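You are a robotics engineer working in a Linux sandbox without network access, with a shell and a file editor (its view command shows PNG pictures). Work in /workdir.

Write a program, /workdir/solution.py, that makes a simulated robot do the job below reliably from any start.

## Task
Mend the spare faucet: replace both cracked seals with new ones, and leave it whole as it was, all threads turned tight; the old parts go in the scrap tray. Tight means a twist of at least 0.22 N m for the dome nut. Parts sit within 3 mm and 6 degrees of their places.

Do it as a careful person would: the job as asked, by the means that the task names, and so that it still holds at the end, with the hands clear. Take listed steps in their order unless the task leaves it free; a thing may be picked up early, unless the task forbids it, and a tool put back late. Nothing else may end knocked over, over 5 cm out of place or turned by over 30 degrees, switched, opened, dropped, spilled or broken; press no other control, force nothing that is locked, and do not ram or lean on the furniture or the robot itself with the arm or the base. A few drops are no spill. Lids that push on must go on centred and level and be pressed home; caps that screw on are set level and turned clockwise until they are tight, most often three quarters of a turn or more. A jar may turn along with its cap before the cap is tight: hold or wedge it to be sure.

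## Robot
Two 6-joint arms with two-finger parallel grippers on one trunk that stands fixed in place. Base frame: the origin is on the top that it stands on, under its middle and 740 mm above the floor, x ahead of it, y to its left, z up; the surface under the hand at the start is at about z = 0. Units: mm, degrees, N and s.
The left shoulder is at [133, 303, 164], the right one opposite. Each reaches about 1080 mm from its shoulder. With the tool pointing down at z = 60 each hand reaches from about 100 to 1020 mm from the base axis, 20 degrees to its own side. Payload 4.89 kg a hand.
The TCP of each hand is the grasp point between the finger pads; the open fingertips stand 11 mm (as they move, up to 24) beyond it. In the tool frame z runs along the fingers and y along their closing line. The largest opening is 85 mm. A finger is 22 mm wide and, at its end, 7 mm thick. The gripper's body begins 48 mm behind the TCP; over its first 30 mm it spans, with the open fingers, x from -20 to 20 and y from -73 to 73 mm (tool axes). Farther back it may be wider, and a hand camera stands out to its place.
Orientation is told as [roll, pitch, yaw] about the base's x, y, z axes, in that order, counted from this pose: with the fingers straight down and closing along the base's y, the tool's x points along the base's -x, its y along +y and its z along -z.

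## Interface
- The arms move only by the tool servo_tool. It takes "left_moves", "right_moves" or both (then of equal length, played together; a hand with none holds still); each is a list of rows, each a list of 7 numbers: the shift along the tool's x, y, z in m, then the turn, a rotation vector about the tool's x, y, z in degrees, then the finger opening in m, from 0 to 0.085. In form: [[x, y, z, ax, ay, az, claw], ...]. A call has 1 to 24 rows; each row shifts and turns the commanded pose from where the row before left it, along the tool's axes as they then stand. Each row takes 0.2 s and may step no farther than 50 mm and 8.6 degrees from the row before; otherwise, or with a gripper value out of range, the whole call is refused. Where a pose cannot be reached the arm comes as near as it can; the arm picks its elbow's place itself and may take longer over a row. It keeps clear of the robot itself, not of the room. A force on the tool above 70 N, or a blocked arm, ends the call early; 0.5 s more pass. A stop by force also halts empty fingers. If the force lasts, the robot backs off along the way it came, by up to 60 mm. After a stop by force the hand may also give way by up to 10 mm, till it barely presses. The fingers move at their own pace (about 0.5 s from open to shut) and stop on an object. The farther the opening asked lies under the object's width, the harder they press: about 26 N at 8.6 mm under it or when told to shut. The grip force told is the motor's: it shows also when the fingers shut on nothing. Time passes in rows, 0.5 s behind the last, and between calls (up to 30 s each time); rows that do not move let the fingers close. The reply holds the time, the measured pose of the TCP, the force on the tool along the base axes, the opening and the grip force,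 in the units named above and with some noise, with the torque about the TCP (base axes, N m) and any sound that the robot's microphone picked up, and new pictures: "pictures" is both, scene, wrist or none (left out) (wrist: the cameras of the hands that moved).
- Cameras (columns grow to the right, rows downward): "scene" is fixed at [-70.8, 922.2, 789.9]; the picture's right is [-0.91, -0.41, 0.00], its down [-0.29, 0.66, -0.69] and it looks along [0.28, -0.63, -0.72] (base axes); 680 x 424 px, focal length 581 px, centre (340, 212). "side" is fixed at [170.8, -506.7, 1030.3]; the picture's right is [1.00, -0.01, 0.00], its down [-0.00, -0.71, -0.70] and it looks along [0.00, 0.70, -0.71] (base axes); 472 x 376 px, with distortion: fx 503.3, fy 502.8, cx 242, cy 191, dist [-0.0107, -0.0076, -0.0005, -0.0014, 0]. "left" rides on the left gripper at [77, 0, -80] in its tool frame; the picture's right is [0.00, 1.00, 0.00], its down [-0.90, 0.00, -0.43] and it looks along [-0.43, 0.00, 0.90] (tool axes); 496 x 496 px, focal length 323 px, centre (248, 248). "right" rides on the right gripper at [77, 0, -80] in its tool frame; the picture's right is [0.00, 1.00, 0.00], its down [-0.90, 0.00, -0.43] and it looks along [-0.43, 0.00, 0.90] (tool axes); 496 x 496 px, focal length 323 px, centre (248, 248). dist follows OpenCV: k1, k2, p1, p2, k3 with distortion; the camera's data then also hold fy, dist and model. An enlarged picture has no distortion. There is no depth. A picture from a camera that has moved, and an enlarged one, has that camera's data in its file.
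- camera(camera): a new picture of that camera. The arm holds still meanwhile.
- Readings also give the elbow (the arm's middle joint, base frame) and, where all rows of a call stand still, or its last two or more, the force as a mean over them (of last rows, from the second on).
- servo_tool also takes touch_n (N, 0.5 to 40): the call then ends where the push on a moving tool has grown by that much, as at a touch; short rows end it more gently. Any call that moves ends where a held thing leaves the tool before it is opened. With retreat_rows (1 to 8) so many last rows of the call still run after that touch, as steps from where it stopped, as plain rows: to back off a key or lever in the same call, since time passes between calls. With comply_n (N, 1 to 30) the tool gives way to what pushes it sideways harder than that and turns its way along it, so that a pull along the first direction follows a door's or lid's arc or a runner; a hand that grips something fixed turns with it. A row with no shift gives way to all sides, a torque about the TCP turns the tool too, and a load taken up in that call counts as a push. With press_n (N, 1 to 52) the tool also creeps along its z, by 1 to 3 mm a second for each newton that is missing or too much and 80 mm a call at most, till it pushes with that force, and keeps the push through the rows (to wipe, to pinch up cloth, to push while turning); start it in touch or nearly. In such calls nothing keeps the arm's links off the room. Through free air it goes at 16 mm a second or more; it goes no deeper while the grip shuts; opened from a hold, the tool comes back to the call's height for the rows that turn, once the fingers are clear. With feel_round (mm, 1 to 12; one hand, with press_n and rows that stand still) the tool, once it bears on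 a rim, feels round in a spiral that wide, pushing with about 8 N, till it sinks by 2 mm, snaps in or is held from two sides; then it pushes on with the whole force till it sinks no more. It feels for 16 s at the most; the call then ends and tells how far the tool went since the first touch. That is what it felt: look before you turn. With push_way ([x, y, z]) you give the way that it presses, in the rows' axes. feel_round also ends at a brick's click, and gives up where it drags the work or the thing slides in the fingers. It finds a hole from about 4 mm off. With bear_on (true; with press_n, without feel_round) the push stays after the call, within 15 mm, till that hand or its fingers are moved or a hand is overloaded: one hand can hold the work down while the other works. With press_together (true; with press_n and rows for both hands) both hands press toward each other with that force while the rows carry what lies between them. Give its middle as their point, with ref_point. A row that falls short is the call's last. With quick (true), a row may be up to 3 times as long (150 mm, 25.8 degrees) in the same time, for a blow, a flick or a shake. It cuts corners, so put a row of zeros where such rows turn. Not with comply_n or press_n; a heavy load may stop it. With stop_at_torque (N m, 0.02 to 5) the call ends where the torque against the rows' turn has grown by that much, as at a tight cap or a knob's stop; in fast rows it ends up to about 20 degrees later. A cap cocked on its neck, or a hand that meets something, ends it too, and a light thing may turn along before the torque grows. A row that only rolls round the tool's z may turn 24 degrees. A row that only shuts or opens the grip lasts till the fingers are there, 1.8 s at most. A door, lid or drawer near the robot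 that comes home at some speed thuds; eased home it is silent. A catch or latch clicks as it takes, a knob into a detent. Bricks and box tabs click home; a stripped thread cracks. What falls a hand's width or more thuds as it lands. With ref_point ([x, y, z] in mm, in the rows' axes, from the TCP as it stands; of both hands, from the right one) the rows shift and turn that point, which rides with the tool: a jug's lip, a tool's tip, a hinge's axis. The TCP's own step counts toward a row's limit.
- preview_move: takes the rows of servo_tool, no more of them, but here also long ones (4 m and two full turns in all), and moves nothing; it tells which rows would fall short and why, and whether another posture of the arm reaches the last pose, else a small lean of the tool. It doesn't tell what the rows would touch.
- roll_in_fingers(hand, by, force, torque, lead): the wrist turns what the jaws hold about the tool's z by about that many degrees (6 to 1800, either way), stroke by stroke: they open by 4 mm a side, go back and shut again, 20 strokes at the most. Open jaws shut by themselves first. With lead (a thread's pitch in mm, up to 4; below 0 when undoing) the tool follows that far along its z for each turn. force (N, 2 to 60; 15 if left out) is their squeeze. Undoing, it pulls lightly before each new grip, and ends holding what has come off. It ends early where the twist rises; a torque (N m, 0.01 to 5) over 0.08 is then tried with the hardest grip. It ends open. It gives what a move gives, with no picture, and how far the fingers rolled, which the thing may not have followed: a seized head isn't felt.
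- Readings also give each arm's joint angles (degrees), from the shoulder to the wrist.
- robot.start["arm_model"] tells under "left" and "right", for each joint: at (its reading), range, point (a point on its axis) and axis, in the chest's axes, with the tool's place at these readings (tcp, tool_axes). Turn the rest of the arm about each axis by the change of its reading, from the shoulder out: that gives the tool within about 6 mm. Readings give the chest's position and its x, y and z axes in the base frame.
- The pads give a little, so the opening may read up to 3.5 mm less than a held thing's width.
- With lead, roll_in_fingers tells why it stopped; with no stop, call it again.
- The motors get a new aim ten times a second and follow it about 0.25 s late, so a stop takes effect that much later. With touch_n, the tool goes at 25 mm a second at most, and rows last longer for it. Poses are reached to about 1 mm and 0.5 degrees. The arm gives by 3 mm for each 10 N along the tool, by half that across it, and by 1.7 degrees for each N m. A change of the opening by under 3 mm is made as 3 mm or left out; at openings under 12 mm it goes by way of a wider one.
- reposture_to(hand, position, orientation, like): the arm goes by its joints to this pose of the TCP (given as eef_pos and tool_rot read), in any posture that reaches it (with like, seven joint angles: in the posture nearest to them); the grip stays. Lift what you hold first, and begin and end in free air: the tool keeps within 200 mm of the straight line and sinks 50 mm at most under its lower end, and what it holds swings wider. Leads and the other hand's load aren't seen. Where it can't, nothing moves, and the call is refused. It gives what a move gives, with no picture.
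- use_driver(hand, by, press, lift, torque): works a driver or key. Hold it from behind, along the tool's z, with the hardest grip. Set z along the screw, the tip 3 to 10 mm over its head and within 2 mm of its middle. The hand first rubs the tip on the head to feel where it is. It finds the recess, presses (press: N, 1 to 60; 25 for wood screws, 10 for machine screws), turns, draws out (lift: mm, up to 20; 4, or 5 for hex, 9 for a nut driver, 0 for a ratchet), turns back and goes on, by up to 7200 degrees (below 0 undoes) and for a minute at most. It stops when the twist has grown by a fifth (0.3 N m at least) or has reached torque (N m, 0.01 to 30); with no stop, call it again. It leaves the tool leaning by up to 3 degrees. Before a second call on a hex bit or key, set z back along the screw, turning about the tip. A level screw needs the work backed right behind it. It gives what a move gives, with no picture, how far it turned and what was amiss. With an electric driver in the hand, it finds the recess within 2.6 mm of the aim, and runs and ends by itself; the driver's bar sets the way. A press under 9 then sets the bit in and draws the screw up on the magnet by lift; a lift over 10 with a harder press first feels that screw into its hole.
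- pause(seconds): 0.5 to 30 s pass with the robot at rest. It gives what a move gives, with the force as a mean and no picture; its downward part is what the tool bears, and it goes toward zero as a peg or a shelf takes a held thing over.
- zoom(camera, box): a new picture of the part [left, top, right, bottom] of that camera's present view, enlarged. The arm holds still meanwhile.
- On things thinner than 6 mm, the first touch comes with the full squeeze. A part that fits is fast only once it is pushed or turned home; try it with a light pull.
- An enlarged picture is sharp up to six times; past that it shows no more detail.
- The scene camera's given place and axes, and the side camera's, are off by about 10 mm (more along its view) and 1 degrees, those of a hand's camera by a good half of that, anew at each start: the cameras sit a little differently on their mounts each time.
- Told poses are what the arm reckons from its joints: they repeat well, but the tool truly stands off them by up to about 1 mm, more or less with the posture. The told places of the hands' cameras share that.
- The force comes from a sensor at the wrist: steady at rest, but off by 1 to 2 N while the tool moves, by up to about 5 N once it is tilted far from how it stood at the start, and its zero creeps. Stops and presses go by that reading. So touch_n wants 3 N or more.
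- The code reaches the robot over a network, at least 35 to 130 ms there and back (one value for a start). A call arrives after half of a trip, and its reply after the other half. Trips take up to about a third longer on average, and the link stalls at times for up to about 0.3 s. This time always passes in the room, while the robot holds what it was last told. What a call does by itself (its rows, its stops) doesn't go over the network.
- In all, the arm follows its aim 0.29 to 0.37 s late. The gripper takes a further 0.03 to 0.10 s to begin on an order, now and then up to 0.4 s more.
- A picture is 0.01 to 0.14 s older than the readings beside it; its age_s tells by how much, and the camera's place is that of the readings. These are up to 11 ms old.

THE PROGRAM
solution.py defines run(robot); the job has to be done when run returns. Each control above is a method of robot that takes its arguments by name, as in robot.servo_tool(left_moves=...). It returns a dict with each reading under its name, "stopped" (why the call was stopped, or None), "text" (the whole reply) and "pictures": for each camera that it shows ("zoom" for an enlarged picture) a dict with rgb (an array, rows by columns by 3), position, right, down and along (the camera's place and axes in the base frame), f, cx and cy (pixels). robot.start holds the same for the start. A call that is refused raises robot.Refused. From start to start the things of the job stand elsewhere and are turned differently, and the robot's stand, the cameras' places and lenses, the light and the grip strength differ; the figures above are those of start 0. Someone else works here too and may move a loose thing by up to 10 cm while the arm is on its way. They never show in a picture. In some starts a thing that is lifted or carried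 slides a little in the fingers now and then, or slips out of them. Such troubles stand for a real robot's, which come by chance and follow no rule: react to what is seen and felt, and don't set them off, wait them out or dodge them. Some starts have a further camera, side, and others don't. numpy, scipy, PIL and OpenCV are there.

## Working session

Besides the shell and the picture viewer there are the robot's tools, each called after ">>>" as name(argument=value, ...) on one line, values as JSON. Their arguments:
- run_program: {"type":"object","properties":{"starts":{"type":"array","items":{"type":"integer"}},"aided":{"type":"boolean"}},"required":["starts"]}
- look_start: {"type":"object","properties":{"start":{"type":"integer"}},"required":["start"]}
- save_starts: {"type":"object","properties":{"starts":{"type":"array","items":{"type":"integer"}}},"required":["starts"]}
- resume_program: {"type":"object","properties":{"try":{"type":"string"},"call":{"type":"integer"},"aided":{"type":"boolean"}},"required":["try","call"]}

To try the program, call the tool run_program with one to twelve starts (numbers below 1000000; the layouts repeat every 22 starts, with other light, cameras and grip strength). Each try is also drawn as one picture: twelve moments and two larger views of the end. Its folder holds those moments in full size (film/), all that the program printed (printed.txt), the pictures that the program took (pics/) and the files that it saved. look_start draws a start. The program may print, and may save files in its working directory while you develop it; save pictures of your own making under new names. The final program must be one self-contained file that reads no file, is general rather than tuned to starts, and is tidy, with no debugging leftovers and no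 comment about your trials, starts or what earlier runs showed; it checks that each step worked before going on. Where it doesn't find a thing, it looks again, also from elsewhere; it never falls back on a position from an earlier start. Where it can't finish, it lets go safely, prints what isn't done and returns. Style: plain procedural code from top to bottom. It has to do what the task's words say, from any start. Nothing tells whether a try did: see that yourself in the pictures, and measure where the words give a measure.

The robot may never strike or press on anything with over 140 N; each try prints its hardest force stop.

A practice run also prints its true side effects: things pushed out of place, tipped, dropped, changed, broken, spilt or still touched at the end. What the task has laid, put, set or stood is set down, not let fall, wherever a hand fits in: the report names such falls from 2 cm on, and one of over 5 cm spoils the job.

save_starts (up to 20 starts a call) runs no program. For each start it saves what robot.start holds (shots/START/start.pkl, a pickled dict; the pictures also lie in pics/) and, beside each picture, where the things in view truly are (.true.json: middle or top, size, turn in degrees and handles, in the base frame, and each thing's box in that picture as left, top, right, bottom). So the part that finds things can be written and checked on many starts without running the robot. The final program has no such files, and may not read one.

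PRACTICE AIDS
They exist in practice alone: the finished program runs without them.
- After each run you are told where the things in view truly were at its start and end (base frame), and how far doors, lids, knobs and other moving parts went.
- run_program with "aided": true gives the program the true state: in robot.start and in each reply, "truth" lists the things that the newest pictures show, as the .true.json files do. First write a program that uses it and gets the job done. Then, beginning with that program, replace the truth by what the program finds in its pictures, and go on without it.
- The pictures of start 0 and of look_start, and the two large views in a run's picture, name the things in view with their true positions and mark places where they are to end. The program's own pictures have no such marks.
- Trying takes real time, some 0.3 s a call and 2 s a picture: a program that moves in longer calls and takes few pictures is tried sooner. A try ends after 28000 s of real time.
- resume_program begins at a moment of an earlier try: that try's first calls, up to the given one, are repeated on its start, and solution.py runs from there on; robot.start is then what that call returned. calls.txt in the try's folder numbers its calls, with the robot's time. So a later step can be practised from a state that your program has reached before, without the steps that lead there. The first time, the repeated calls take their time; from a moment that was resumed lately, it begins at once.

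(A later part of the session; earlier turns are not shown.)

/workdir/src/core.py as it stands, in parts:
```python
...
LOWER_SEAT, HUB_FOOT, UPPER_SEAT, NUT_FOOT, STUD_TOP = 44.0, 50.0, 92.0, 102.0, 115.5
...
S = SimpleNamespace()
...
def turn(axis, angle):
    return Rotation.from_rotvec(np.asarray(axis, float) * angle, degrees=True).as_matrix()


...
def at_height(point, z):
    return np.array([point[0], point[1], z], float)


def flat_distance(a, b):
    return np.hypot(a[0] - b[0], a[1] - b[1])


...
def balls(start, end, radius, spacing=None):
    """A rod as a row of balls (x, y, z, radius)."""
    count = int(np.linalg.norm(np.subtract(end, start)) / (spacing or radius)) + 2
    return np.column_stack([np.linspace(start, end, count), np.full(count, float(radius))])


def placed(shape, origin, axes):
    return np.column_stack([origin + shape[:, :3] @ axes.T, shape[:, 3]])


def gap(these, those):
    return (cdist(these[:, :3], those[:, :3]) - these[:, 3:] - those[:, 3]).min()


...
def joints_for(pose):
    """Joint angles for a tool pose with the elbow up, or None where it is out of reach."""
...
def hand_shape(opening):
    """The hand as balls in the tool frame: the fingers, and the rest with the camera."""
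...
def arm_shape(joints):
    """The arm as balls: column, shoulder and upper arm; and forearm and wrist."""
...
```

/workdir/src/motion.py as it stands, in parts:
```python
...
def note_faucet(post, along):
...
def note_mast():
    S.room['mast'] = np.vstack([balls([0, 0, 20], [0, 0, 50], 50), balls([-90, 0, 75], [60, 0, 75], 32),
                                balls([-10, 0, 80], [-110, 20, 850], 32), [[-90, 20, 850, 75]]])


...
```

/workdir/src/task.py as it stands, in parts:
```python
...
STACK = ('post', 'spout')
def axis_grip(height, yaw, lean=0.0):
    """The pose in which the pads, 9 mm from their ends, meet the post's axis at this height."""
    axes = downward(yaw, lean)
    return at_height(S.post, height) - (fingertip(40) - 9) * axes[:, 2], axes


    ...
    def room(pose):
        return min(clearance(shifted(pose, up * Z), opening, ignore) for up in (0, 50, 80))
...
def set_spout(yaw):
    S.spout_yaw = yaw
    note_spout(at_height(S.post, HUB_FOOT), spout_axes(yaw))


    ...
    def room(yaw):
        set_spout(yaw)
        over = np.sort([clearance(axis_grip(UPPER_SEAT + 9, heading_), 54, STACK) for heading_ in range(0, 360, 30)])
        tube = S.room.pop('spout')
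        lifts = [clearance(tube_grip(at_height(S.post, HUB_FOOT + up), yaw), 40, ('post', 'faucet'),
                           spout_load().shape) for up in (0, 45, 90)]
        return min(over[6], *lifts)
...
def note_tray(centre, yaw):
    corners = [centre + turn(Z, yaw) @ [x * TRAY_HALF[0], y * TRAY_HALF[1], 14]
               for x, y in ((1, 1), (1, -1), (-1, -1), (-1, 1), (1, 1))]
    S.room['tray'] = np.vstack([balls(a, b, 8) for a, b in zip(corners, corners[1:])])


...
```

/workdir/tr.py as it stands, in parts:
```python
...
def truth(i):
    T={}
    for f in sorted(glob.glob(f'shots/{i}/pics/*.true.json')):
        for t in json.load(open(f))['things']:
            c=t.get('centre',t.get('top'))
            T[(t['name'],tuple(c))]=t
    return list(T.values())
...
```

```bash
cd /workdir && cat src/motion.py
```

```text
def spout_shape():
    tube = [balls(a, b, TUBE_RADIUS + 1) for a, b in zip(TUBE, TUBE[1:])]
    return np.vstack([balls(18 * Z, 24 * Z, HUB_RADIUS + 3)] + tube)


def note_spout(foot, axes):
    S.room['spout'] = placed(spout_shape(), foot, axes)


def note_faucet(post, along):
    side = np.cross(Z, along)
    board = [balls(post + s * side - 145 * along + 10 * Z, post + s * side + 145 * along + 10 * Z, 16)
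             for s in (-32, 0, 32)]
    handles = [balls(post + s * along + 35 * Z, post + s * along + 64 * Z, 30) for s in (-CAP_REACH, CAP_REACH)]
    S.room['faucet'] = np.vstack(board + handles)
    S.room['post'] = balls(post + 30 * Z, post + 108 * Z, 22, 12)


def note_mast():
    S.room['mast'] = np.vstack([balls([0, 0, 20], [0, 0, 50], 50), balls([-90, 0, 75], [60, 0, 75], 32),
                                balls([-10, 0, 80], [-110, 20, 850], 32), [[-90, 20, 850, 75]]])


# ---------------------------------------------------------------- moving

def act(name, **arguments):
    S.now = getattr(S.robot, name)(**arguments)


def tool_pose(hand='left'):
    spin = Rotation.from_euler('xyz', S.now[hand + '_tool_rot'], degrees=True).as_matrix()
    return np.array(S.now[hand + '_eef_pos']), spin @ downward(0)


def force():
    return np.array(S.now['left_ft_force'])


def steps(start, poses):
    """Shift and turn from each pose to the next, in the tool's axes."""
    return [[*(a[1].T @ (b[0] - a[0]) / 1000), *Rotation.from_matrix(a[1].T @ b[1]).as_rotvec(degrees=True)]
            for a, b in zip([start] + poses, poses)]


def play(moves, **options):
    """Play the rows at the present opening. True if a touch or a twist ended them early."""
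    rows = [[*map(float, move), S.opening / 1000] for move in moves]
    for first in range(0, len(rows), 24):
        act('servo_tool', left_moves=rows[first:first + 24], **options)
        trace(options)  # DEV
        if 'out of reach' in S.now['text'] or 'blocked' in (S.now['stopped'] or ''):
            raise Trouble('the arm could not get there')
        if S.now['stopped']:
            return True
    return False


def fingers(opening):
    S.opening = opening
    play([[0] * 6])


def rest():
    """Stand still for a moment and give the mean force."""
    play([[0] * 6] * 2)
    return force()


def follow(poses, **options):
    """Go through the poses. True if the tool touched something on the way."""
    while play(steps(tool_pose(), poses), **options):
        if 'left the tool' not in S.now['stopped']:
            return True
        check_load()
        nearest = int(np.argmin([np.linalg.norm(pose[0] - tool_pose()[0]) for pose in poses]))
        poses = line(tool_pose(), poses[nearest]) + poses[nearest + 1:]
    return False


def move(pose, step=35.0):
    if follow(line(tool_pose(), pose, step)):
        raise Trouble('the hand met something')


def feel(pose, push=4.0, step=4.0):
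    """Go slowly toward the pose. True if the tool touched something first."""
    return follow(line(tool_pose(), pose, step), touch_n=push)


def rise(height, step=35.0):
    move(shifted(tool_pose(), height * Z), step)


def roll(angle, pitch=0.0, **options):
    """Turn about the tool's own axis, clockwise from above, and follow a thread of that pitch."""
    count = int(np.ceil(abs(angle) / 18))
    return play([[0, 0, pitch * angle / 360 / count / 1000, 0, 0, angle / count]] * count, **options)


def check_load():
    """Make sure that what was picked up is still between the fingers."""
    if S.load is not None and not holds(*S.load.widths):
        name, S.load = S.load.name, None
        raise Trouble(f'the {name} slipped out of the fingers')


def holds(least, most):
    return least < S.now['left_gripper_width'] < most and S.now['left_gripper_force'] > 1.5


def joint_way(start, end):
    """Poses from start to end with all joints turning evenly, close enough together for one row each."""
    first, last = joints_for(start), joints_for(end)
    if first is None or last is None:
        return None
    count = int(np.abs(last - first).max() / 8) + 1
    while True:
        way = [arm_points(first + (last - first) * k / count)[-1] for k in range(1, count)] + [end]
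        sizes = np.array(steps(start, way))
        if np.linalg.norm(sizes[:, :3], axis=1).max() < 0.04 and np.linalg.norm(sizes[:, 3:], axis=1).max() < 8.2:
            return way
        count += 1 + count // 6


def travel(goal):
    """Take the lowest way to the goal that keeps clear of the room and of the arm itself."""
    start, load = tool_pose(), S.load and S.load.shape
    needed = min(2 * MARGIN, clearance(start, S.opening, load=load), clearance(goal, S.opening, load=load)) - 2
    best, widest = None, 0.0
    for height in (0, 120, 170, 220, 280, 340, 420):
        for slant in (False, True):
            ends = [shifted(pose, (-pose[1][:, 2] if slant else Z) * max(0, height - pose[0][2]))
                    for pose in (start, goal)]
            way = joint_way(*ends)
            if way is None:
                continue
            way = line(start, ends[0]) + way + line(ends[1], goal)
            room = min(clearance(pose, S.opening, load=load) for pose in way)
            if widest < needed and room > widest:
                best, widest = way, room
        if best is not None and widest >= needed:
            break
    if best is None:
        raise Trouble('there is no clear way for the arm')
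    if follow(best):
        raise Trouble('the hand met something on its way')
    check_load()


def roomiest(options, room, enough=3 * MARGIN):
    """The first of the options that has enough room, else the one with most."""
    best, widest = None, MARGIN / 2
    for option in options:
        free = room(option)
        if free >= enough:
            return option
        if free > widest:
            best, widest = option, free
    if best is None:
        raise Trouble('there is no room for the hand')
    return best


def yaws_from_here(spacing=15):
    """All yaws of the tool, the nearest to its present one first."""
    now = bearing(-tool_pose()[1][:, 0])
    return sorted(range(-180, 180, spacing), key=lambda yaw: abs(wrap(yaw - now)))


def clear_sweep(room):
    """Least and greatest yaw of the longest sweep of the tool that has room all along."""
    yaws = np.arange(-180, 180, 5)
    free = np.tile([room(yaw) > MARGIN for yaw in yaws], 2)
    best, length = (0, 0), 0
    for index, clear in enumerate(free):
        length = length + 1 if clear else 0
        if length - 1 > (best[1] - best[0]) / 5:
            best = (5 * (index - length + 1) - 180, 5 * index - 180)
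    return best


def park_right_arm():
    start = tool_pose('right')
    base = np.array(S.now['chest position']) + S.robot.start['arm_model']['right']['point'][0]
    high = at_height(start[0], max(start[0][2], 430)), start[1]
    way = line(start, high, 45) + line(high, (at_height(base + [330, 60, 0], high[0][2]), start[1]), 45)
    act('servo_tool', right_moves=[[*map(float, step), 0.085] for step in steps(start, way)][:24])


def unfold_left_arm():
    """Where the arm starts bent over backward, fold it up above its base and swing it round behind."""
    joints, usual = np.delete(S.now['left_joint angles'], 2), joints_for(tool_pose())
    if usual is not None and abs(usual[0] - joints[0]) < 10:
        return
    folded, front = np.array([joints[0], -40, 80, 40, 90, joints[5]]), np.array([0, -40, 80, 40, 90, 0])
    stations = [*np.linspace(joints, folded, 3)[1:], *np.linspace(folded, front, 5)[1:], [0, -25, 85, 60, 90, 0]]
    for station in stations:
        point, axes = arm_points(station)[-1]
        angles = Rotation.from_matrix(axes @ downward(0)).as_euler('xyz', degrees=True)
        act('reposture_to', hand='left', position=point.tolist(), orientation=angles.tolist(),
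            like=np.insert(np.array(station, float), 2, 0).tolist())
        log('reposture', S.now['left_joint angles'], S.now['stopped'])  # DEV
```

```bash
cd /workdir && cat src/task.py src/truth.py; cat runs/031_start0/trace.txt | tail -40
```

```text
# ---------------------------------------------------------------- the nut

STACK = ('post', 'spout')


def axis_grip(height, yaw, lean=0.0):
    """The pose in which the pads, 9 mm from their ends, meet the post's axis at this height."""
    axes = downward(yaw, lean)
    return at_height(S.post, height) - (fingertip(40) - 9) * axes[:, 2], axes


def come_round(pose):
    """Bring the open fingers down round the post."""
    travel(shifted(pose, (STUD_TOP + 55 - pose[0][2]) * Z))
    move(shifted(pose, (STUD_TOP + 45 - pose[0][2]) * Z))
    if feel(pose, 8, 5):
        rise(30)
        raise Trouble('the fingers did not pass the nut')


def centre_on_post(least, most):
    """Grip what sits on the post, give way to it along the closing line, and learn from that where the post is."""
    free = rest()
    fingers(25)
    across = tool_pose()[1][:, 1]
    for _ in range(4):
        push = (rest() - free) @ across
        if abs(push) < 1.2:
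            break
        play([[0, np.clip(push / 7, -3, 3) / 1000, 0, 0, 0, 0]])
    if not holds(least, most):
        raise Trouble('the fingers found no hold on the faucet')
    S.post = S.post + (tool_pose()[0] - S.post) @ across * at_height(across, 0)
    log('post', S.post)  # DEV


def leaned_sweep():
    """The least lean of the tool, and its range of yaws, that lets it turn the nut past the spout."""
    best = None
    for lean in (0, 12, -12, 20, -20, 26, -26, 32, -32, 38, -38):
        low, high = clear_sweep(lambda yaw: min(clearance(shifted(axis_grip(NUT_FOOT + 8, yaw, lean), up * Z), 54,
                                                          ('post',)) for up in (0, 50)))
        if best is None or high - low > best[2] - best[1]:
            best = lean, low, high
        if high - low >= 60:
            break
    if best[2] - best[1] < 20:
        raise Trouble('there is no room to turn the nut')
    return best


def twist_on_post():
    """The twist about the post's axis that the tool bears."""
    push = rest()
    return S.now['left_torque'][2] + np.cross(tool_pose()[0] - S.post, push)[2] / 1000


def swing(angle, rise_by=0.0, step=4.0, **options):
    """Turn the tool about the post's axis, anticlockwise from above."""
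    start, count = tool_pose(), int(np.ceil(abs(angle) / step))
    return follow([swung(start, S.post, angle * k / count, rise_by * k / count) for k in range(1, count + 1)],
                  **options)


def let_go_of_post():
    fingers(54)
    rise(STUD_TOP + 55 - tool_pose()[0][2])


def loosen_nut():
    lean, low, high = leaned_sweep()
    span = min(high - low, 60)
    low = (low + high - span) / 2
    log('loosen', lean, low, high)  # DEV
    fingers(62)
    come_round(axis_grip(NUT_FOOT + 8, low, lean))
    for _ in range(int(np.ceil(120 / span)) + 1):
        idle = twist_on_post()
        centre_on_post(37, 43)
        swing(span, THREAD_PITCH * span / 360)
        twist = abs(twist_on_post() - idle)
        log('twist', twist)  # DEV
        fingers(54)
        if twist < 0.15:
            return let_go_of_post()
        swing(-span, step=8)
    raise Trouble('the nut does not come loose')


def upright_sweep():
    low, high = clear_sweep(lambda yaw: clearance(axis_grip(NUT_FOOT + 10, yaw), 54, ('post',)))
    spare = max(0, high - low - 216) / 2
    if high - low < 40:
        raise Trouble('there is no room to turn the nut')
    return low + spare, high - spare


def nut_load():
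    return SimpleNamespace(name='nut', widths=(37, 43), shape=np.array([[0, 0, 10, NUT_RADIUS + 2]]))


def unscrew_nut():
    low, high = upright_sweep()
    height = NUT_FOOT + 10.5
    fingers(54)
    come_round(axis_grip(height, low + min(90, high - low)))
    centre_on_post(37, 43)
    for _ in range(int(2000 / (high - low))):
        fingers(54)
        roll(wrap(bearing(-tool_pose()[1][:, 0]) - (low + high) / 2) + (high - low) / 2)
        move(axis_grip(height, low))
        centre_on_post(37, 43)
        roll(low - high, THREAD_PITCH)
        height += THREAD_PITCH * (high - low) / 360
        if not feel(shifted(tool_pose(), 4 * Z), 5, 1):
            S.load = nut_load()
            rise(45, 8)
            return check_load()
    raise Trouble('the nut does not come off')


def lay_down(pose):
    """Set the load down where it touches, close to the pose, and lift the open hand off it."""
    travel(shifted(pose, 50 * Z))
    move(shifted(pose, 10 * Z), 20)
    touched = feel(shifted(pose, -8 * Z), 3, 2)
    check_load()
    if not touched or tool_pose()[0][2] > pose[0][2] + 8:
        rise(40)
        raise Trouble(f'the {S.load.name} did not come to rest')
    width, S.load = S.now['left_gripper_width'], None
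    for opening in (width + 5, 44, 54):
        if opening > width:
            fingers(opening)
    rise(50)


def table_grip(point, height, opening, ignore=(), leans=(0,), reach=0.0):
    """A pose with room for the hand, in which the point 'reach' beyond the TCP is at this height over the place."""
    def room(pose):
        return min(clearance(shifted(pose, up * Z), opening, ignore) for up in (0, 50, 80))
    for lean in leans:
        axes = [downward(yaw, sign * lean) for yaw in yaws_from_here() for sign in ((1, -1) if lean else (1,))]
        poses = [(at_height(point, height) - reach * frame[:, 2], frame) for frame in axes]
        if lean == leans[-1] or max(map(room, poses)) > MARGIN:
            return roomiest(poses, room, 4 * MARGIN)


def park_nut():
    spot = free_spot([0], 45)[0]
    lay_down(table_grip(spot, 23.5, 54))
    S.nut = spot
    S.room['nut'] = np.array([[*at_height(spot, 12), NUT_RADIUS + 3]])


def fetch_nut():
    fingers(60)
    S.nut = find_nut(S.nut)
    S.room.pop('nut', None)
    pose = table_grip(S.nut, 23.5, 60)
    travel(shifted(pose, 60 * Z))
    move(shifted(pose, 30 * Z))
    if feel(pose, 5, 5):
        rise(50)
        raise Trouble('the fingers did not pass the nut')
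    fingers(25)
    S.load = nut_load()
    rise(50, 15)
    check_load()


def screw_nut_on():
    low, high = upright_sweep()
    pose = axis_grip(NUT_FOOT + 10.5, high)
    travel(shifted(pose, 40 * Z))
    move(shifted(pose, 20 * Z))
    move(shifted(pose, 18 * Z))
    feel(pose, 4, 1.5)
    log('nut met the stud at', tool_pose()[0] - pose[0])  # DEV
    for _ in range(int(2000 / (high - low))):
        seated = roll(high - low, press_n=4, stop_at_torque=0.15)
        log('stroke', tool_pose()[0] - pose[0], S.now['left_torque'], S.now['stopped'])  # DEV
        S.load = None
        if seated:
            break
        fingers(54)
        roll(low - high)
        fingers(25)
    else:
        raise Trouble('the nut does not run down its thread')
    yaw = (low + high) / 2 + wrap(bearing(-tool_pose()[1][:, 0]) - (low + high) / 2)
    if yaw > high - 50:
        fingers(54)
        roll(yaw - high + 50)
        fingers(25)
    roll(-50, THREAD_PITCH)
    let_go_of_post()


def tighten_nut():
    lean, low, high = leaned_sweep()
    span = min(high - low, 90)
    high = (low + high + span) / 2
    fingers(54)
    come_round(axis_grip(NUT_FOOT + 8, high, lean))
    for _ in range(int(400 / span) + 1):
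        idle = twist_on_post()
        centre_on_post(37, 43)
        turned, twist = 0, 0.0
        while turned + 4 <= span and twist < TIGHTEN_TO:
            angle = 4 if twist > 0.15 else min(10, span - turned)
            swing(-angle, -THREAD_PITCH * angle / 360)
            turned += angle
            twist = twist_on_post() - idle
            log('turned', turned, 'twist', twist, S.now['left_torque'], force())  # DEV
        fingers(54)
        if twist >= TIGHTEN_TO:
            return let_go_of_post()
        swing(turned, step=8)
    raise Trouble('the nut does not get tight')


# ---------------------------------------------------------------- the spout

def spout_axes(yaw, dip=0.0):
    return turn(Z, yaw) @ turn(Y, dip)


def tube_grip(foot, yaw, dip=0.0):
    axes = spout_axes(yaw, dip)
    return foot + axes @ TUBE_GRIP, axes @ downward(0)


def spout_load():
    return SimpleNamespace(name='spout', widths=(17, 25), shape=placed(spout_shape(), -downward(0) @ TUBE_GRIP,
                                                                       downward(0)))


def set_spout(yaw):
    S.spout_yaw = yaw
    note_spout(at_height(S.post, HUB_FOOT), spout_axes(yaw))


def working_yaw():
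    """The yaw of the spout, nearest to its own, at which the arm can work upright over the post and lift it."""
    def room(yaw):
        set_spout(yaw)
        over = np.sort([clearance(axis_grip(UPPER_SEAT + 9, heading_), 54, STACK) for heading_ in range(0, 360, 30)])
        tube = S.room.pop('spout')
        lifts = [clearance(tube_grip(at_height(S.post, HUB_FOOT + up), yaw), 40, ('post', 'faucet'),
                           spout_load().shape) for up in (0, 45, 90)]
        return min(over[6], *lifts)
    now = S.spout_yaw
    try:
        return roomiest([now + side * offset for offset in range(0, 100, 6) for side in (1, -1)], room, 20)
    finally:
        set_spout(now)


def swivel_spout(goal):
    """Turn the loose spout by the top of its hub."""
    now = S.spout_yaw
    angle = wrap(goal - now)

    def room(option):
        least = []
        for part, up in ((0, 0), (0, 80), (0.5, 0), (1, 0), (1, 80)):
            set_spout(now + part * angle)
            pose = axis_grip(UPPER_SEAT - 3, now + part * angle + option[1], option[0])
            least.append(clearance(shifted(pose, up * Z), 56, STACK))
        set_spout(now)
        return min(least)
    lean, offset = roomiest([(lean, side + offset) for lean in (0, 12, -12, 20, -20, 26, -26, 32, -32, 38, -38)
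                             for offset in (0, 12, -12, 24, -24, 36, -36) for side in (0, 180)], room, 12)
    log('swivel', now, goal, lean, offset, room((lean, offset)))  # DEV
    fingers(56)
    come_round(axis_grip(UPPER_SEAT - 3, now + offset, lean))
    fingers(38)
    if not holds(39, 47) or swing(angle, stop_at_torque=0.4):
        let_go_of_post()
        set_spout(measure_spout())
        raise Trouble('the spout does not swivel')
    set_spout(goal)
    fingers(56)
    rise(STUD_TOP + 55 - tool_pose()[0][2])
    set_spout(measure_spout())


def grip_tube(pose):
    fingers(44)
    travel(shifted(pose, 70 * Z))
    move(shifted(pose, 35 * Z))
    if feel(pose, 5, 5):
        rise(50)
        raise Trouble('the fingers did not pass the spout')
    fingers(0)
    del S.room['spout']
    S.load = spout_load()
    check_load()


def lift_spout():
    foot = at_height(S.post, HUB_FOOT)
    grip_tube(tube_grip(foot, S.spout_yaw, SPOUT_SAG))
    move(tube_grip(foot + 1.5 * Z, S.spout_yaw), 1)
    if feel(tube_grip(at_height(foot, STUD_TOP + 5), S.spout_yaw), 15, 4):
        raise Trouble('the spout sticks on the post')
    rise(25)
    check_load()


def resting_foot(spot):
    return at_height(spot, HUB_RADIUS * np.sin(np.radians(SPOUT_REST)))


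def park_spout():
    spot, yaw = free_spot([0, 50, 100, 150], 45)
    lay_down(tube_grip(resting_foot(spot), yaw, SPOUT_REST))
    S.parked = spot, yaw
    note_spout(resting_foot(spot), spout_axes(yaw, SPOUT_REST))


def fetch_spout():
    fingers(44)
    S.parked = spot, yaw = find_spout(*S.parked)
    note_spout(resting_foot(spot), spout_axes(yaw, SPOUT_REST))
    grip_tube(tube_grip(resting_foot(spot), yaw, SPOUT_REST))
    rise(50, 10)
    check_load()


def centre_on_stud():
    """Touch the stud from four sides with what hangs round it, and end midway."""
    point, axes = tool_pose()
    for way in (axes[:, 1], axes[:, 0]):
        ends = []
        for side in (1, -1):
            feel((point + side * 7 * way, axes), 3, 1)
            ends.append((tool_pose()[0] - point) @ way)
        log('probe', ends)  # DEV
        point = point + np.mean(ends) * way
        move((point, axes), 2)


def seat_spout():
    over = tube_grip(at_height(S.post, STUD_TOP + 6), S.spout_yaw)
    travel(shifted(over, 25 * Z))
    move(over, 15)
    move(over)
    if feel(shifted(over, -19 * Z), 3, 1.5):
        rise(30)
        raise Trouble('the hub missed the post')
    centre_on_stud()
    feel((at_height(tool_pose()[0], HUB_FOOT + TUBE_GRIP[2] - 4), over[1]), 5, 3)
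    log('spout seated at', tool_pose()[0][2] - TUBE_GRIP[2])  # DEV
    if tool_pose()[0][2] > HUB_FOOT + TUBE_GRIP[2] + 3:
        raise Trouble('the spout does not go home')
    S.load = None
    set_spout(S.spout_yaw)
    fingers(44)
    rise(75)


# ---------------------------------------------------------------- the seals

def ring_load(name):
    return SimpleNamespace(name=name, widths=(10, 39), shape=np.array([[s * 10, 0, 20, 13] for s in (-1, 1)]))


def ring_axes(seat):
    """Upright tool axes with room to take the fingers down the post to this seat."""
    def room(axes):
        return min(clearance((at_height(S.post, height), axes), 46, ('post', 'faucet'))
                   for height in (seat + 21, seat + 50, STUD_TOP + 50))
    return roomiest([downward(yaw) for yaw in yaws_from_here()], room, 14)


def feel_stack(axes, push=4.0):
    """The height at which the fingertips, straddling the post, come down on what lies round it."""
    fingers(28)
    top = at_height(S.post, STUD_TOP + 30), axes
    if flat_distance(tool_pose()[0], S.post) > 5:
        travel(shifted(top, 20 * Z))
        move(top)
    feel((at_height(S.post, LOWER_SEAT + 18), axes), push, 4)
    height = tool_pose()[0][2] - fingertip(28)
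    log('stack', height)  # DEV
    return height


def pull_old_seal(seat):
    axes = ring_axes(seat)
    top = feel_stack(axes)
    rise(3)
    fingers(46)
    feel((at_height(S.post, max(top - RING_HEIGHT, seat - 1) + 0.6 + fingertip(36)), axes), 4, 3)
    fingers(0)
    if not holds(32, 39):
        fingers(46)
        rise(STUD_TOP + 45 - tool_pose()[0][2])
        raise Trouble('the fingers found no seal on the post')
    S.load = ring_load('old seal')
    move((at_height(S.post, STUD_TOP + 55), axes), 15)
    check_load()


def scrap_ring():
    """Set the ring down in the tray, where there is most room for the hand."""
    centre, yaw = find_tray()
    note_tray(centre, yaw)
    spots = [centre + turn(Z, yaw) @ [x, y, 0] for x in (-24, 24) for y in (-10, 10)]
    spots = [spot for spot in spots if all(flat_distance(spot, centre + turn(Z, yaw) @ used) > 40
                                           for used in S.scrapped)]
    spot = max(spots, key=lambda spot: flat_distance(spot, S.shoulder))
    reach = fingertip(18) - 1
    pose = table_grip(spot, TRAY_FLOOR + RING_HEIGHT / 2, 44, ('tray',), (0, 12, 22, 32, 42), reach)
    lean = np.arccos(-pose[1][2, 2])
    log('tray lean', np.degrees(lean))  # DEV
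    lay_down(shifted(pose, 20 * np.sin(lean) * Z))
    S.scrapped.append(turn(Z, -yaw) @ (spot - centre))


def note_tray(centre, yaw):
    corners = [centre + turn(Z, yaw) @ [x * TRAY_HALF[0], y * TRAY_HALF[1], 14]
               for x, y in ((1, 1), (1, -1), (-1, -1), (-1, 1), (1, 1))]
    S.room['tray'] = np.vstack([balls(a, b, 8) for a, b in zip(corners, corners[1:])])


def pick_ring(point, name):
    """Take a ring from the table by its outside. True if the tool is upright."""
    fingers(48)
    for _ in range(4):
        pose = table_grip(point, 5, 48, (), (0, 15, 25, 35, 45), fingertip(30) - 5)
        lean = np.arccos(min(1, -pose[1][2, 2]))
        pose = shifted(pose, 11 * np.sin(lean) * Z)
        travel(shifted(pose, 75 * Z))
        seen = look_at_ring(point)
        near, point = flat_distance(seen, point) < 12, seen
        if near:
            break
    else:
        raise Trouble('the seal does not lie still')
    pose = shifted(pose, at_height(point - pose[0] - (fingertip(30) - 5) * pose[1][:, 2], 0))
    log('pick', point, 'lean', np.degrees(lean))  # DEV
    move(shifted(pose, 18 * Z), 25)
    if feel(shifted(pose, -6 * Z), 3, 2) and tool_pose()[0][2] > pose[0][2] + 4:
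        rise(50)
        raise Trouble('the fingers did not pass the seal')
    log('table at', tool_pose()[0][2] - pose[0][2])  # DEV
    rise(2.8)
    fingers(22.5)
    S.load = ring_load(name)
    check_load()
    rise(50, 20)
    check_load()
    return lean < 0.05, tool_pose()[0] - 50 * Z - point


def fetch_new_seal():
    upright, offset = pick_ring(find_new_seal(), 'new seal')
    if not upright:
        spot = free_spot([0], 45)[0]
        lay_down((spot + offset, tool_pose()[1]))
        pick_ring(spot, 'new seal')


def slip_seal_on(seat):
    axes = ring_axes(seat)
    over = at_height(S.post, STUD_TOP + fingertip(22) + 5), axes
    travel(shifted(over, 20 * Z))
    move(over, 15)
    move(over)
    for opening, depth in ((22.5, 14), (26.5, 17), (30, 20)):
        S.opening = opening
        feel(shifted(over, -depth * Z), 20, 2.5)
        log('wedge', S.now['left_gripper_width'], force())  # DEV
        if S.now['left_gripper_width'] > 32:
            break
    fingers(33.5)
    move(shifted(over, -max(depth, 17) * Z), 2)
    if holds(34.2, 39):
        centre_on_stud()
        feel((at_height(tool_pose()[0], seat + fingertip(36) - 2), axes), 6, 4)
    log('let go at', tool_pose()[0][2] - fingertip(36) - seat)  # DEV
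    S.load = None
    fingers(46)
    rise(16)
    for _ in range(4):
        if feel_stack(axes, 8) < seat + RING_HEIGHT + 2:
            break
        rise(4)
    else:
        raise Trouble('the seal does not go home')
    move((at_height(S.post, STUD_TOP + 45), axes))


# ---------------------------------------------------------------- the job

def run(robot):
    S.robot, S.now, S.load, S.room, S.scrapped, S.opening = robot, robot.start, None, {}, [], 85.0
    S.shoulder = np.add(robot.start['chest position'], robot.start['arm_model']['left']['point'][0])
    note_mast()
    park_right_arm()
    unfold_left_arm()
    survey()
    home, aside = S.spout_yaw, working_yaw()
    log('home', home, 'aside', aside)  # DEV
    for step in (loosen_nut, lambda: swivel_spout(aside), unscrew_nut, park_nut,
                 lambda: pull_old_seal(UPPER_SEAT), scrap_ring, lift_spout, park_spout,
                 lambda: pull_old_seal(LOWER_SEAT), scrap_ring, fetch_new_seal, lambda: slip_seal_on(LOWER_SEAT),
                 fetch_spout, seat_spout, fetch_new_seal, lambda: slip_seal_on(UPPER_SEAT),
                 fetch_nut, screw_nut_on, lambda: swivel_spout(home), tighten_nut):
        log('==', step.__name__, S.now['time_s'])  # DEV
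        step()
    rise(60)
    log('end', measure_spout())  # DEV


# ---- DEV: truth instead of sight
import pickle
np.set_printoptions(precision=1, suppress=True, linewidth=200)
TRACE = open('trace.txt', 'w')
def log(*a):
    t = ' '.join('%.2f' % v if isinstance(v, (float, np.floating)) else str(np.round(v, 2).tolist()) if isinstance(v, (np.ndarray, list)) else str(v) for v in a)
    TRACE.write('# ' + t + '\n'); TRACE.flush()
def trace(options):
    n = S.now
    TRACE.write(f"{n['time_s']} p{n['left_eef_pos']} r{n['left_tool_rot']} F{n['left_ft_force']} T{n['left_torque']} w{n['left_gripper_width']}/{n['left_gripper_force']} q{n['left_joint angles'][0]} {options or ''} {(n['stopped'] or '')[:70]}"
                + ''.join(' | ' + l[:150] for l in n['text'].split('\n') if not l.startswith(('time_s', 'left_', 'right_', 'chest', 'left joints', 'stopped', 'right joints'))) + '\n'); TRACE.flush()
KNOWN = {}
def truth_now():
    T = S.robot.camera(camera='left')['truth']
    return T
def named(T, name):
    return [t for t in T if t['name'] == name]
def survey():
    T = S.robot.start['truth']
    S.post = at_height(named(T, 'dome nut')[0]['centre'], 0)
    note_faucet(S.post, Y)
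    set_spout(-114.0)
    lf = min(named(T, 'leaflet'), key=lambda t: flat_distance(t['centre'], S.post))
    A = turn(Z, lf['yaw']); c = at_height(lf['centre'], 0)
    S.room['leaflet'] = np.vstack([balls(c + A @ [x, -90, 5], c + A @ [x, 70, 255], 16) for x in np.linspace(-200, 200, 20)])
    t = named(T, 'fix scrap')[0]; S.tray = at_height(t['top'], 0), t['yaw']
    note_tray(*S.tray)
    S.seals = [at_height(t['centre'], 0) for t in named(T, 'seal')]
def find_tray(): return S.tray
def find_new_seal(): return S.seals.pop()
def look_at_ring(point):
    return min((at_height(t['centre'], 0) for t in named(truth_now(), 'seal')), key=lambda c: flat_distance(c, point))
def measure_spout():
    t = named(truth_now(), 'swivel spout')
    log('spout', t and (t[0]['centre'], t[0]['yaw'], t[0]['tilt']))
    return t[0]['yaw'] if t else S.spout_yaw
def find_nut(p): return p
def find_spout(spot, yaw): return spot, yaw
def free_spot(reaches, radius):
    for r in (150, 200, 250, 300):
        for a in range(-90, 120, 15):
            spot = S.post + r * heading(a)
            for yaw in ([S.spout_yaw + d for d in (0, 30, -30, 60, -60, 90)] if len(reaches) > 1 else [0]):
                body = np.array([[*at_height(spot + k * heading(yaw), 10), radius] for k in reaches])
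                others = list(S.room.values()) + [np.array([[*at_height(s, 5), 20]]) for s in S.seals]
                if min(gap(body, o) for o in others) > 20 and body[:, 0].max() < 560 and max(clearance((at_height(body[min(1, len(body) - 1)], 23), downward(y)), 54) for y in ([yaw] if len(reaches) > 1 else range(0, 360, 45))) > 20:
                    log('spot', spot, yaw)
                    return spot, yaw
    raise Trouble('no spot')
# home -114.00 aside -42.00
# == loosen_nut 3.10
# loosen 32 -75.00 -15
4.8 p[493.7, 531.7, 313.4] r[0.0, 0.1, 0.0] F[0.0, 0.0, 0.3] T[0.01, 0.0, -0.01] w62.4/0.0 q-31.8  
8.3 p[256.5, 513.3, 170.2] r[0.1, 32.1, -74.8] F[-1.0, -0.6, 0.3] T[0.1, -0.12, -0.09] w62.4/0.1 q-27.6  
9.3 p[256.6, 513.2, 160.9] r[0.0, 32.0, -75.3] F[-1.3, -0.5, 0.5] T[0.07, -0.16, -0.13] w62.4/0.0 q-27.7  
11.9 p[256.8, 513.6, 120.9] r[-0.2, 32.0, -74.9] F[-1.5, -0.3, 0.5] T[0.04, -0.17, -0.1] w62.4/0.0 q-27.7 {'touch_n': 8} 
13.0 p[256.8, 513.6, 121.0] r[-0.2, 32.0, -74.8] F[-1.4, -0.4, 0.7] T[0.06, -0.17, -0.1] w62.4/0.1 q-27.7  
14.1 p[256.8, 513.6, 121.0] r[-0.2, 32.0, -74.8] F[-1.4, -0.5, 0.6] T[0.06, -0.17, -0.11] w62.4/0.0 q-27.7  
15.2 p[256.3, 513.5, 121.3] r[-0.3, 32.1, -74.9] F[-4.9, -0.4, 1.9] T[0.0, -0.16, 0.06] w39.6/26.0 q-27.7  
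16.3 p[256.3, 513.5, 121.3] r[-0.3, 32.1, -74.9] F[-2.7, 1.5, 0.5] T[0.03, 0.2, -0.05] w39.6/25.5 q-27.7  
# post [254.04, 519.74, 0.0]
20.0 p[261.1, 518.2, 121.8] r[-0.2, 32.0, -14.9] F[-3.4, -4.7, 2.8] T[0.06, -0.13, -0.01] w39.6/25.5 q-35.3  
21.1 p[261.1, 518.2, 121.8] r[-0.2, 32.1, -14.9] F[-3.0, -4.4, 2.6] T[0.02, -0.09, 0.04] w39.6/25.8 q-35.3  
# twist 0.11
22.6 p[261.1, 518.2, 121.7] r[-0.2, 32.1, -14.9] F[-0.3, 0.1, 0.8] T[0.0, -0.07, 0.0] w54.5/0.0 q-35.3  
23.6 p[261.1, 518.2, 121.8] r[-0.2, 32.1, -14.9] F[-0.3, 0.0, 0.6] T[0.01, -0.07, -0.01] w54.5/0.2 q-35.3  
24.7 p[260.9, 519.2, 169.8] r[-0.2, 32.0, -14.9] F[-0.7, 0.5, 0.6] T[-0.04, -0.08, 0.0] w54.5/0.0 q-35.5  
# == <lambda> 24.70
```

View /workdir/start0/pics/000_scene.png

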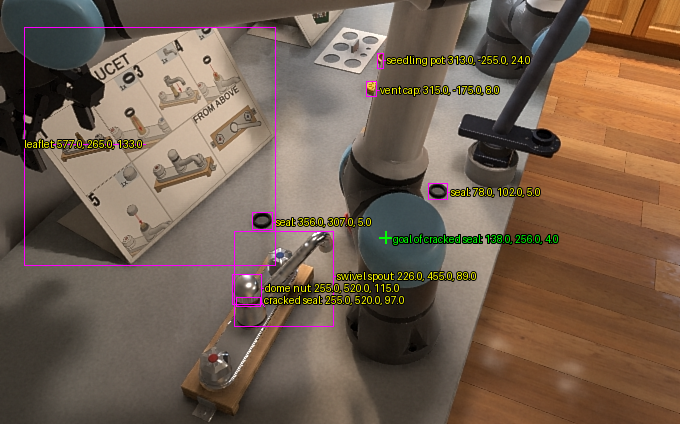

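```bash
cd /workdir && ls runs/031_start0 runs/031_start0/film; cat tr.py; cat t_or.py | head -50; python3 -c "
import json
for t in json.load(open('shots/0/pics/000_scene.true.json')) if False else []: print(t)
"; ls shots/0 shots/0/pics
```

```text
runs/031_start0:
calls.txt
film
film.png
pics
printed.txt
solution.py
trace.txt

runs/031_start0/film:
00_0s.png
01_0s.png
02_8s.png
03_8s.png
04_8s.png
05_14s.png
06_14s.png
07_20s.png
08_20s.png
09_20s.png
10_25s.png
11_25s.png
import json,glob,pickle,sys
import numpy as np
def truth(i):
    T={}
    for f in sorted(glob.glob(f'shots/{i}/pics/*.true.json')):
        for t in json.load(open(f))['things']:
            c=t.get('centre',t.get('top'))
            T[(t['name'],tuple(c))]=t
    return list(T.values())
if __name__=='__main__':
  for i in range(24):
    d=pickle.load(open(f'shots/{i}/start.pkl','rb'))
    print('==',i,list(d['pictures']), d['left_eef_pos'],d['right_eef_pos'],'scene',d['pictures']['scene']['position'], 'base',d['arm_model']['left']['point'][0],d['arm_model']['right']['point'][0], d['chest position'])
    print('  ', '; '.join(f"{t['name']} {[int(v) for v in t.get('centre',t.get('top'))]} y{int(t['yaw'])}" for t in sorted(truth(i),key=lambda t:t['name'])))
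import pickle,re
exec(open('src/core.py').read())
S.shoulder=np.array([60,420,164.1]); S.room={}
def selfc(pose):
    j=joints_for(pose)
    if j is None: return -100,'',0,0
    near,far,sh=arm_shape(j); f,h=(placed(s,*pose) for s in hand_shape(46)); m=np.vstack([f,h])
    D=cdist(m[:,:3],near[:,:3])-m[:,3:]-near[:,3]; a,b=np.unravel_index(D.argmin(),D.shape)
    return D.min(),(int(a),int(b)),gap(far[-4:],near),j[2]
ok=[];bad=[]
for r,az,lean,side,yaw,low,t in pickle.load(open('runs/030_start7/oracle.pkl','rb')):
    m=re.search(r'row (\d+): ([^;]*); short by ([\d.]+)',t)
    if m:
        z=float(m[3]); c=selfc(shifted(low,z*Z)); bad.append((round(c[2]),round(c[0]),c[1],int(c[3]),int(lean),int(r),int(z)))
    else:
        cs=[selfc(shifted(low,z*Z)) for z in range(0,380,10)]
        ok.append((round(min(c[2] for c in cs)),round(min(c[0] for c in cs)),int(lean)))
print('bad (wristgap, handgap, pair, elbow, lean, r, z)'); print(sorted(bad))
print('ok',sorted(ok)[:40])
shots/0:
pics
start.pkl

shots/0/pics:
000_left.json
000_left.png
000_left.true.json
000_right.json
000_right.png
000_right.true.json
000_scene.json
000_scene.png
000_scene.true.json
000_side.json
000_side.png
000_side.true.json
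```

```bash
cd /workdir && cat > off.py <<'EOF'
import pickle, sys
exec(open('src/core.py').read()); exec(open('src/motion.py').read()); exec(open('src/task.py').read())
from tr import truth
def log(*a): print(*a)
def trace(o): pass
np.set_printoptions(precision=1, suppress=True, linewidth=200)
def named(T, name): return [t for t in T if t['name'] == name]
def setup(i):
    T=truth(i); st=pickle.load(open(f'shots/{i}/start.pkl','rb'))
    S.now=st; S.load=None; S.room={}; S.scrapped=[]; S.opening=85.
    S.shoulder=np.add(st['chest position'], st['arm_model']['left']['point'][0]); note_mast()
    S.post = at_height(named(T, 'dome nut')[0]['centre'], 0)
    note_faucet(S.post, Y); set_spout(-114.0)
    lf = min(named(T, 'leaflet'), key=lambda t: flat_distance(t['centre'], S.post))
    A = turn(Z, lf['yaw']); c = at_height(lf['centre'], 0)
    S.room['leaflet'] = np.vstack([balls(c + A @ [x, -90, 5], c + A @ [x, 70, 255], 16) for x in np.linspace(-200, 200, 20)])
    t = named(T, 'fix scrap')
    if t: t=t[0]; S.tray = at_height(t['top'], 0), t['yaw']; note_tray(*S.tray)
    S.seals = [at_height(t['centre'], 0) for t in named(T, 'seal')]
    return T
def why(pose, opening, ignore=(), load=None):
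    joints = joints_for(pose)
    if joints is None: return 'noIK'
    near, far, shoulder = arm_shape(joints)
    fingers, hand = (placed(shape, *pose) for shape in hand_shape(opening))
    moving = np.vstack([fingers, hand] + ([] if load is None else [placed(load, *pose)]))
    d={'self':gap(moving, near) - 24,'table':(hand[:, 2] - hand[:, 3]).min()}
    for name, shape in S.room.items():
        for part,b in (('near',near),('far',far),('shoulder',shoulder),('hand',hand)): d[name+'/'+part]=gap(b,shape)
        if name not in ignore: d[name+'/fingers']=gap(moving,shape)
    return [(k,round(v)) for k,v in sorted(d.items(),key=lambda kv:kv[1])[:3]], round(joints[0])
EOF
cat > t1.py <<'EOF'
exec(open('off.py').read())
setup(0)
for lean in (0,12,-12,20,-20,26,-26,32,-32,38,-38):
  for off in (0,24,-24,180,204,156):
    set_spout(-114); a=why(axis_grip(UPPER_SEAT-3,-114+off,lean),56,STACK)
    set_spout(-42); b=why(axis_grip(UPPER_SEAT-3,-42+off,lean),56,STACK)
    print(lean,off,a,b)
EOF
python3 t1.py
```

```text
0 0 noIK ([('post/hand', 15), ('faucet/shoulder', 23), ('self', 23)], -65)
0 24 ([('spout/shoulder', -36), ('spout/near', -17), ('post/hand', 15)], -65) ([('post/hand', 15), ('self', 22), ('faucet/shoulder', 23)], -65)
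0 -24 ([('spout/shoulder', -36), ('spout/near', -17), ('post/hand', 15)], -65) ([('post/hand', 15), ('faucet/shoulder', 23), ('self', 33)], -65)
0 180 ([('spout/shoulder', -36), ('self', -22), ('spout/near', -17)], -65) ([('post/hand', 15), ('faucet/shoulder', 23), ('self', 23)], -65)
0 204 ([('spout/shoulder', -36), ('spout/near', -17), ('self', -14)], -65) ([('post/hand', 15), ('self', 22), ('faucet/shoulder', 23)], -65)
0 156 ([('spout/shoulder', -36), ('spout/near', -17), ('self', -15)], -65) ([('self', 11), ('post/hand', 15), ('faucet/shoulder', 23)], -65)
12 0 noIK ([('post/hand', 16), ('tray/near', 35), ('spout/hand', 38)], -49)
12 24 noIK ([('post/hand', 16), ('tray/near', 35), ('spout/hand', 38)], -50)
12 -24 noIK ([('post/hand', 16), ('mast/near', 25), ('tray/near', 35)], -50)
12 180 ([('spout/shoulder', -37), ('spout/near', -18), ('self', 5)], -65) ([('self', -7), ('faucet/shoulder', 5), ('faucet/near', 15)], -82)
12 204 ([('spout/shoulder', -41), ('spout/near', -22), ('self', -5)], -71) ([('self', -31), ('faucet/shoulder', 4), ('faucet/near', 13)], -85)
12 156 ([('spout/shoulder', -30), ('spout/near', -12), ('post/hand', 16)], -60) ([('self', -4), ('faucet/shoulder', 9), ('post/hand', 16)], -76)
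-12 0 noIK ([('self', -7), ('faucet/shoulder', 5), ('faucet/near', 15)], -82)
-12 24 ([('spout/shoulder', -41), ('spout/near', -22), ('faucet/shoulder', 15)], -71) ([('self', -31), ('faucet/shoulder', 4), ('faucet/near', 13)], -85)
-12 -24 ([('spout/shoulder', -30), ('spout/near', -12), ('post/hand', 16)], -60) ([('faucet/shoulder', 9), ('post/hand', 16), ('faucet/near', 19)], -76)
-12 180 noIK ([('post/hand', 16), ('spout/hand', 24), ('tray/near', 35)], -49)
-12 204 noIK ([('post/hand', 16), ('tray/near', 35), ('spout/hand', 38)], -50)
-12 156 noIK ([('post/hand', 16), ('mast/near', 25), ('tray/near', 35)], -50)
20 0 noIK ([('post/hand', 16), ('tray/near', 35), ('spout/hand', 37)], -40)
20 24 noIK ([('post/hand', 16), ('tray/near', 35), ('spout/hand', 37)], -43)
20 -24 noIK ([('post/hand', 16), ('tray/near', 35), ('spout/hand', 37)], -40)
20 180 ([('spout/shoulder', -37), ('spout/near', -18), ('post/hand', 16)], -65) ([('self', -27), ('faucet/shoulder', 3), ('faucet/near', 12)], -91)
20 204 ([('spout/shoulder', -43), ('spout/near', -23), ('self', 5)], -74) ([('self', -71), ('post/shoulder', 6), ('faucet/shoulder', 8)], -101)
20 156 ([('spout/shoulder', -27), ('spout/near', -9), ('post/hand', 16)], -57) ([('self', -6), ('faucet/shoulder', 5), ('faucet/near', 14)], -82)
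-20 0 noIK ([('self', -27), ('faucet/shoulder', 3), ('faucet/near', 12)], -91)
-20 24 ([('spout/shoulder', -43), ('spout/near', -23), ('faucet/shoulder', 12)], -74) ([('self', -71), ('post/shoulder', 6), ('faucet/shoulder', 8)], -101)
-20 -24 ([('spout/shoulder', -27), ('spout/near', -9), ('post/hand', 16)], -57) ([('faucet/shoulder', 5), ('self', 14), ('faucet/near', 14)], -82)
-20 180 noIK ([('spout/hand', 6), ('post/hand', 16), ('tray/near', 35)], -40)
-20 204 noIK ([('post/hand', 16), ('spout/hand', 27), ('tray/near', 35)], -43)
-20 156 noIK ([('post/hand', 16), ('spout/hand', 27), ('tray/near', 35)], -40)
26 0 noIK ([('post/hand', 17), ('tray/near', 35), ('spout/hand', 37)], -34)
26 24 noIK ([('post/hand', 17), ('spout/hand', 34), ('tray/near', 35)], -38)
26 -24 noIK ([('post/hand', 17), ('spout/hand', 34), ('tray/near', 35)], -33)
26 180 ([('spout/shoulder', -37), ('spout/near', -18), ('post/hand', 17)], -65) ([('self', -39), ('faucet/shoulder', 6), ('post/shoulder', 11)], -98)
26 204 ([('spout/shoulder', -44), ('spout/near', -24), ('faucet/shoulder', 10)], -75) ([('self', -101), ('post/shoulder', -5), ('post/near', -3)], -113)
26 156 ([('spout/shoulder', -25), ('spout/near', -7), ('post/hand', 17)], -56) ([('self', -5), ('faucet/shoulder', 4), ('faucet/near', 13)], -86)
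-26 0 noIK ([('self', -39), ('faucet/shoulder', 6), ('post/shoulder', 11)], -98)
-26 24 ([('spout/shoulder', -44), ('spout/near', -24), ('faucet/shoulder', 10)], -75) ([('self', -101), ('post/shoulder', -5), ('post/near', -3)], -113)
-26 -24 ([('spout/shoulder', -25), ('spout/near', -7), ('post/hand', 17)], -56) ([('faucet/shoulder', 4), ('self', 11), ('faucet/near', 13)], -86)
-26 180 noIK ([('spout/hand', -8), ('post/hand', 17), ('tray/near', 35)], -34)
-26 204 noIK ([('post/hand', 17), ('spout/hand', 20), ('tray/near', 35)], -38)
-26 156 noIK ([('post/hand', 17), ('spout/hand', 20), ('tray/near', 35)], -33)
32 0 noIK ([('post/hand', 18), ('spout/hand', 33), ('tray/near', 35)], -29)
32 24 noIK ([('post/hand', 18), ('spout/hand', 29), ('tray/near', 35)], -34)
32 -24 noIK ([('post/hand', 18), ('spout/hand', 29), ('tray/near', 35)], -27)
32 180 ([('spout/shoulder', -37), ('spout/near', -18), ('post/hand', 18)], -65) ([('self', -47), ('post/shoulder', 4), ('post/near', 8)], -103)
32 204 ([('spout/shoulder', -45), ('spout/near', -25), ('faucet/shoulder', 9)], -76) noIK
32 156 ([('spout/shoulder', -24), ('spout/near', -6), ('post/hand', 18)], -55) ([('self', -3), ('faucet/shoulder', 3), ('faucet/near', 12)], -88)
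-32 0 noIK ([('self', -47), ('post/shoulder', 4), ('post/near', 8)], -103)
-32 24 noIK noIK
-32 -24 noIK ([('faucet/shoulder', 3), ('self', 10), ('faucet/near', 12)], -88)
-32 180 noIK ([('spout/hand', -21), ('post/hand', 18), ('tray/near', 35)], -29)
-32 204 noIK ([('spout/hand', 15), ('post/hand', 18), ('tray/near', 35)], -34)
-32 156 noIK ([('spout/hand', 15), ('post/hand', 18), ('faucet/hand', 28)], -27)
38 0 noIK ([('post/hand', 19), ('spout/hand', 24), ('faucet/fingers', 34)], -25)
38 24 noIK ([('post/hand', 19), ('spout/hand', 23), ('faucet/fingers', 34)], -31)
38 -24 noIK ([('post/hand', 19), ('spout/hand', 23), ('tray/near', 35)], -21)
38 180 ([('spout/shoulder', -37), ('spout/near', -18), ('post/hand', 19)], -65) ([('self', -51), ('post/shoulder', 0), ('post/near', 2)], -107)
38 204 ([('spout/shoulder', -46), ('spout/near', -25), ('faucet/shoulder', 8)], -77) noIK
38 156 ([('spout/shoulder', -22), ('spout/near', -5), ('post/hand', 19)], -54) ([('self', 1), ('faucet/shoulder', 3), ('faucet/near', 12)], -91)
-38 0 noIK ([('self', -51), ('post/shoulder', 0), ('post/near', 2)], -107)
-38 24 noIK noIK
-38 -24 noIK ([('faucet/shoulder', 3), ('self', 10), ('faucet/near', 12)], -91)
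-38 180 noIK ([('spout/hand', -34), ('post/hand', 19), ('faucet/fingers', 34)], -25)
-38 204 noIK ([('spout/hand', 12), ('post/hand', 19), ('faucet/fingers', 34)], -31)
-38 156 noIK ([('spout/hand', 12), ('post/hand', 19), ('faucet/hand', 19)], -21)
```

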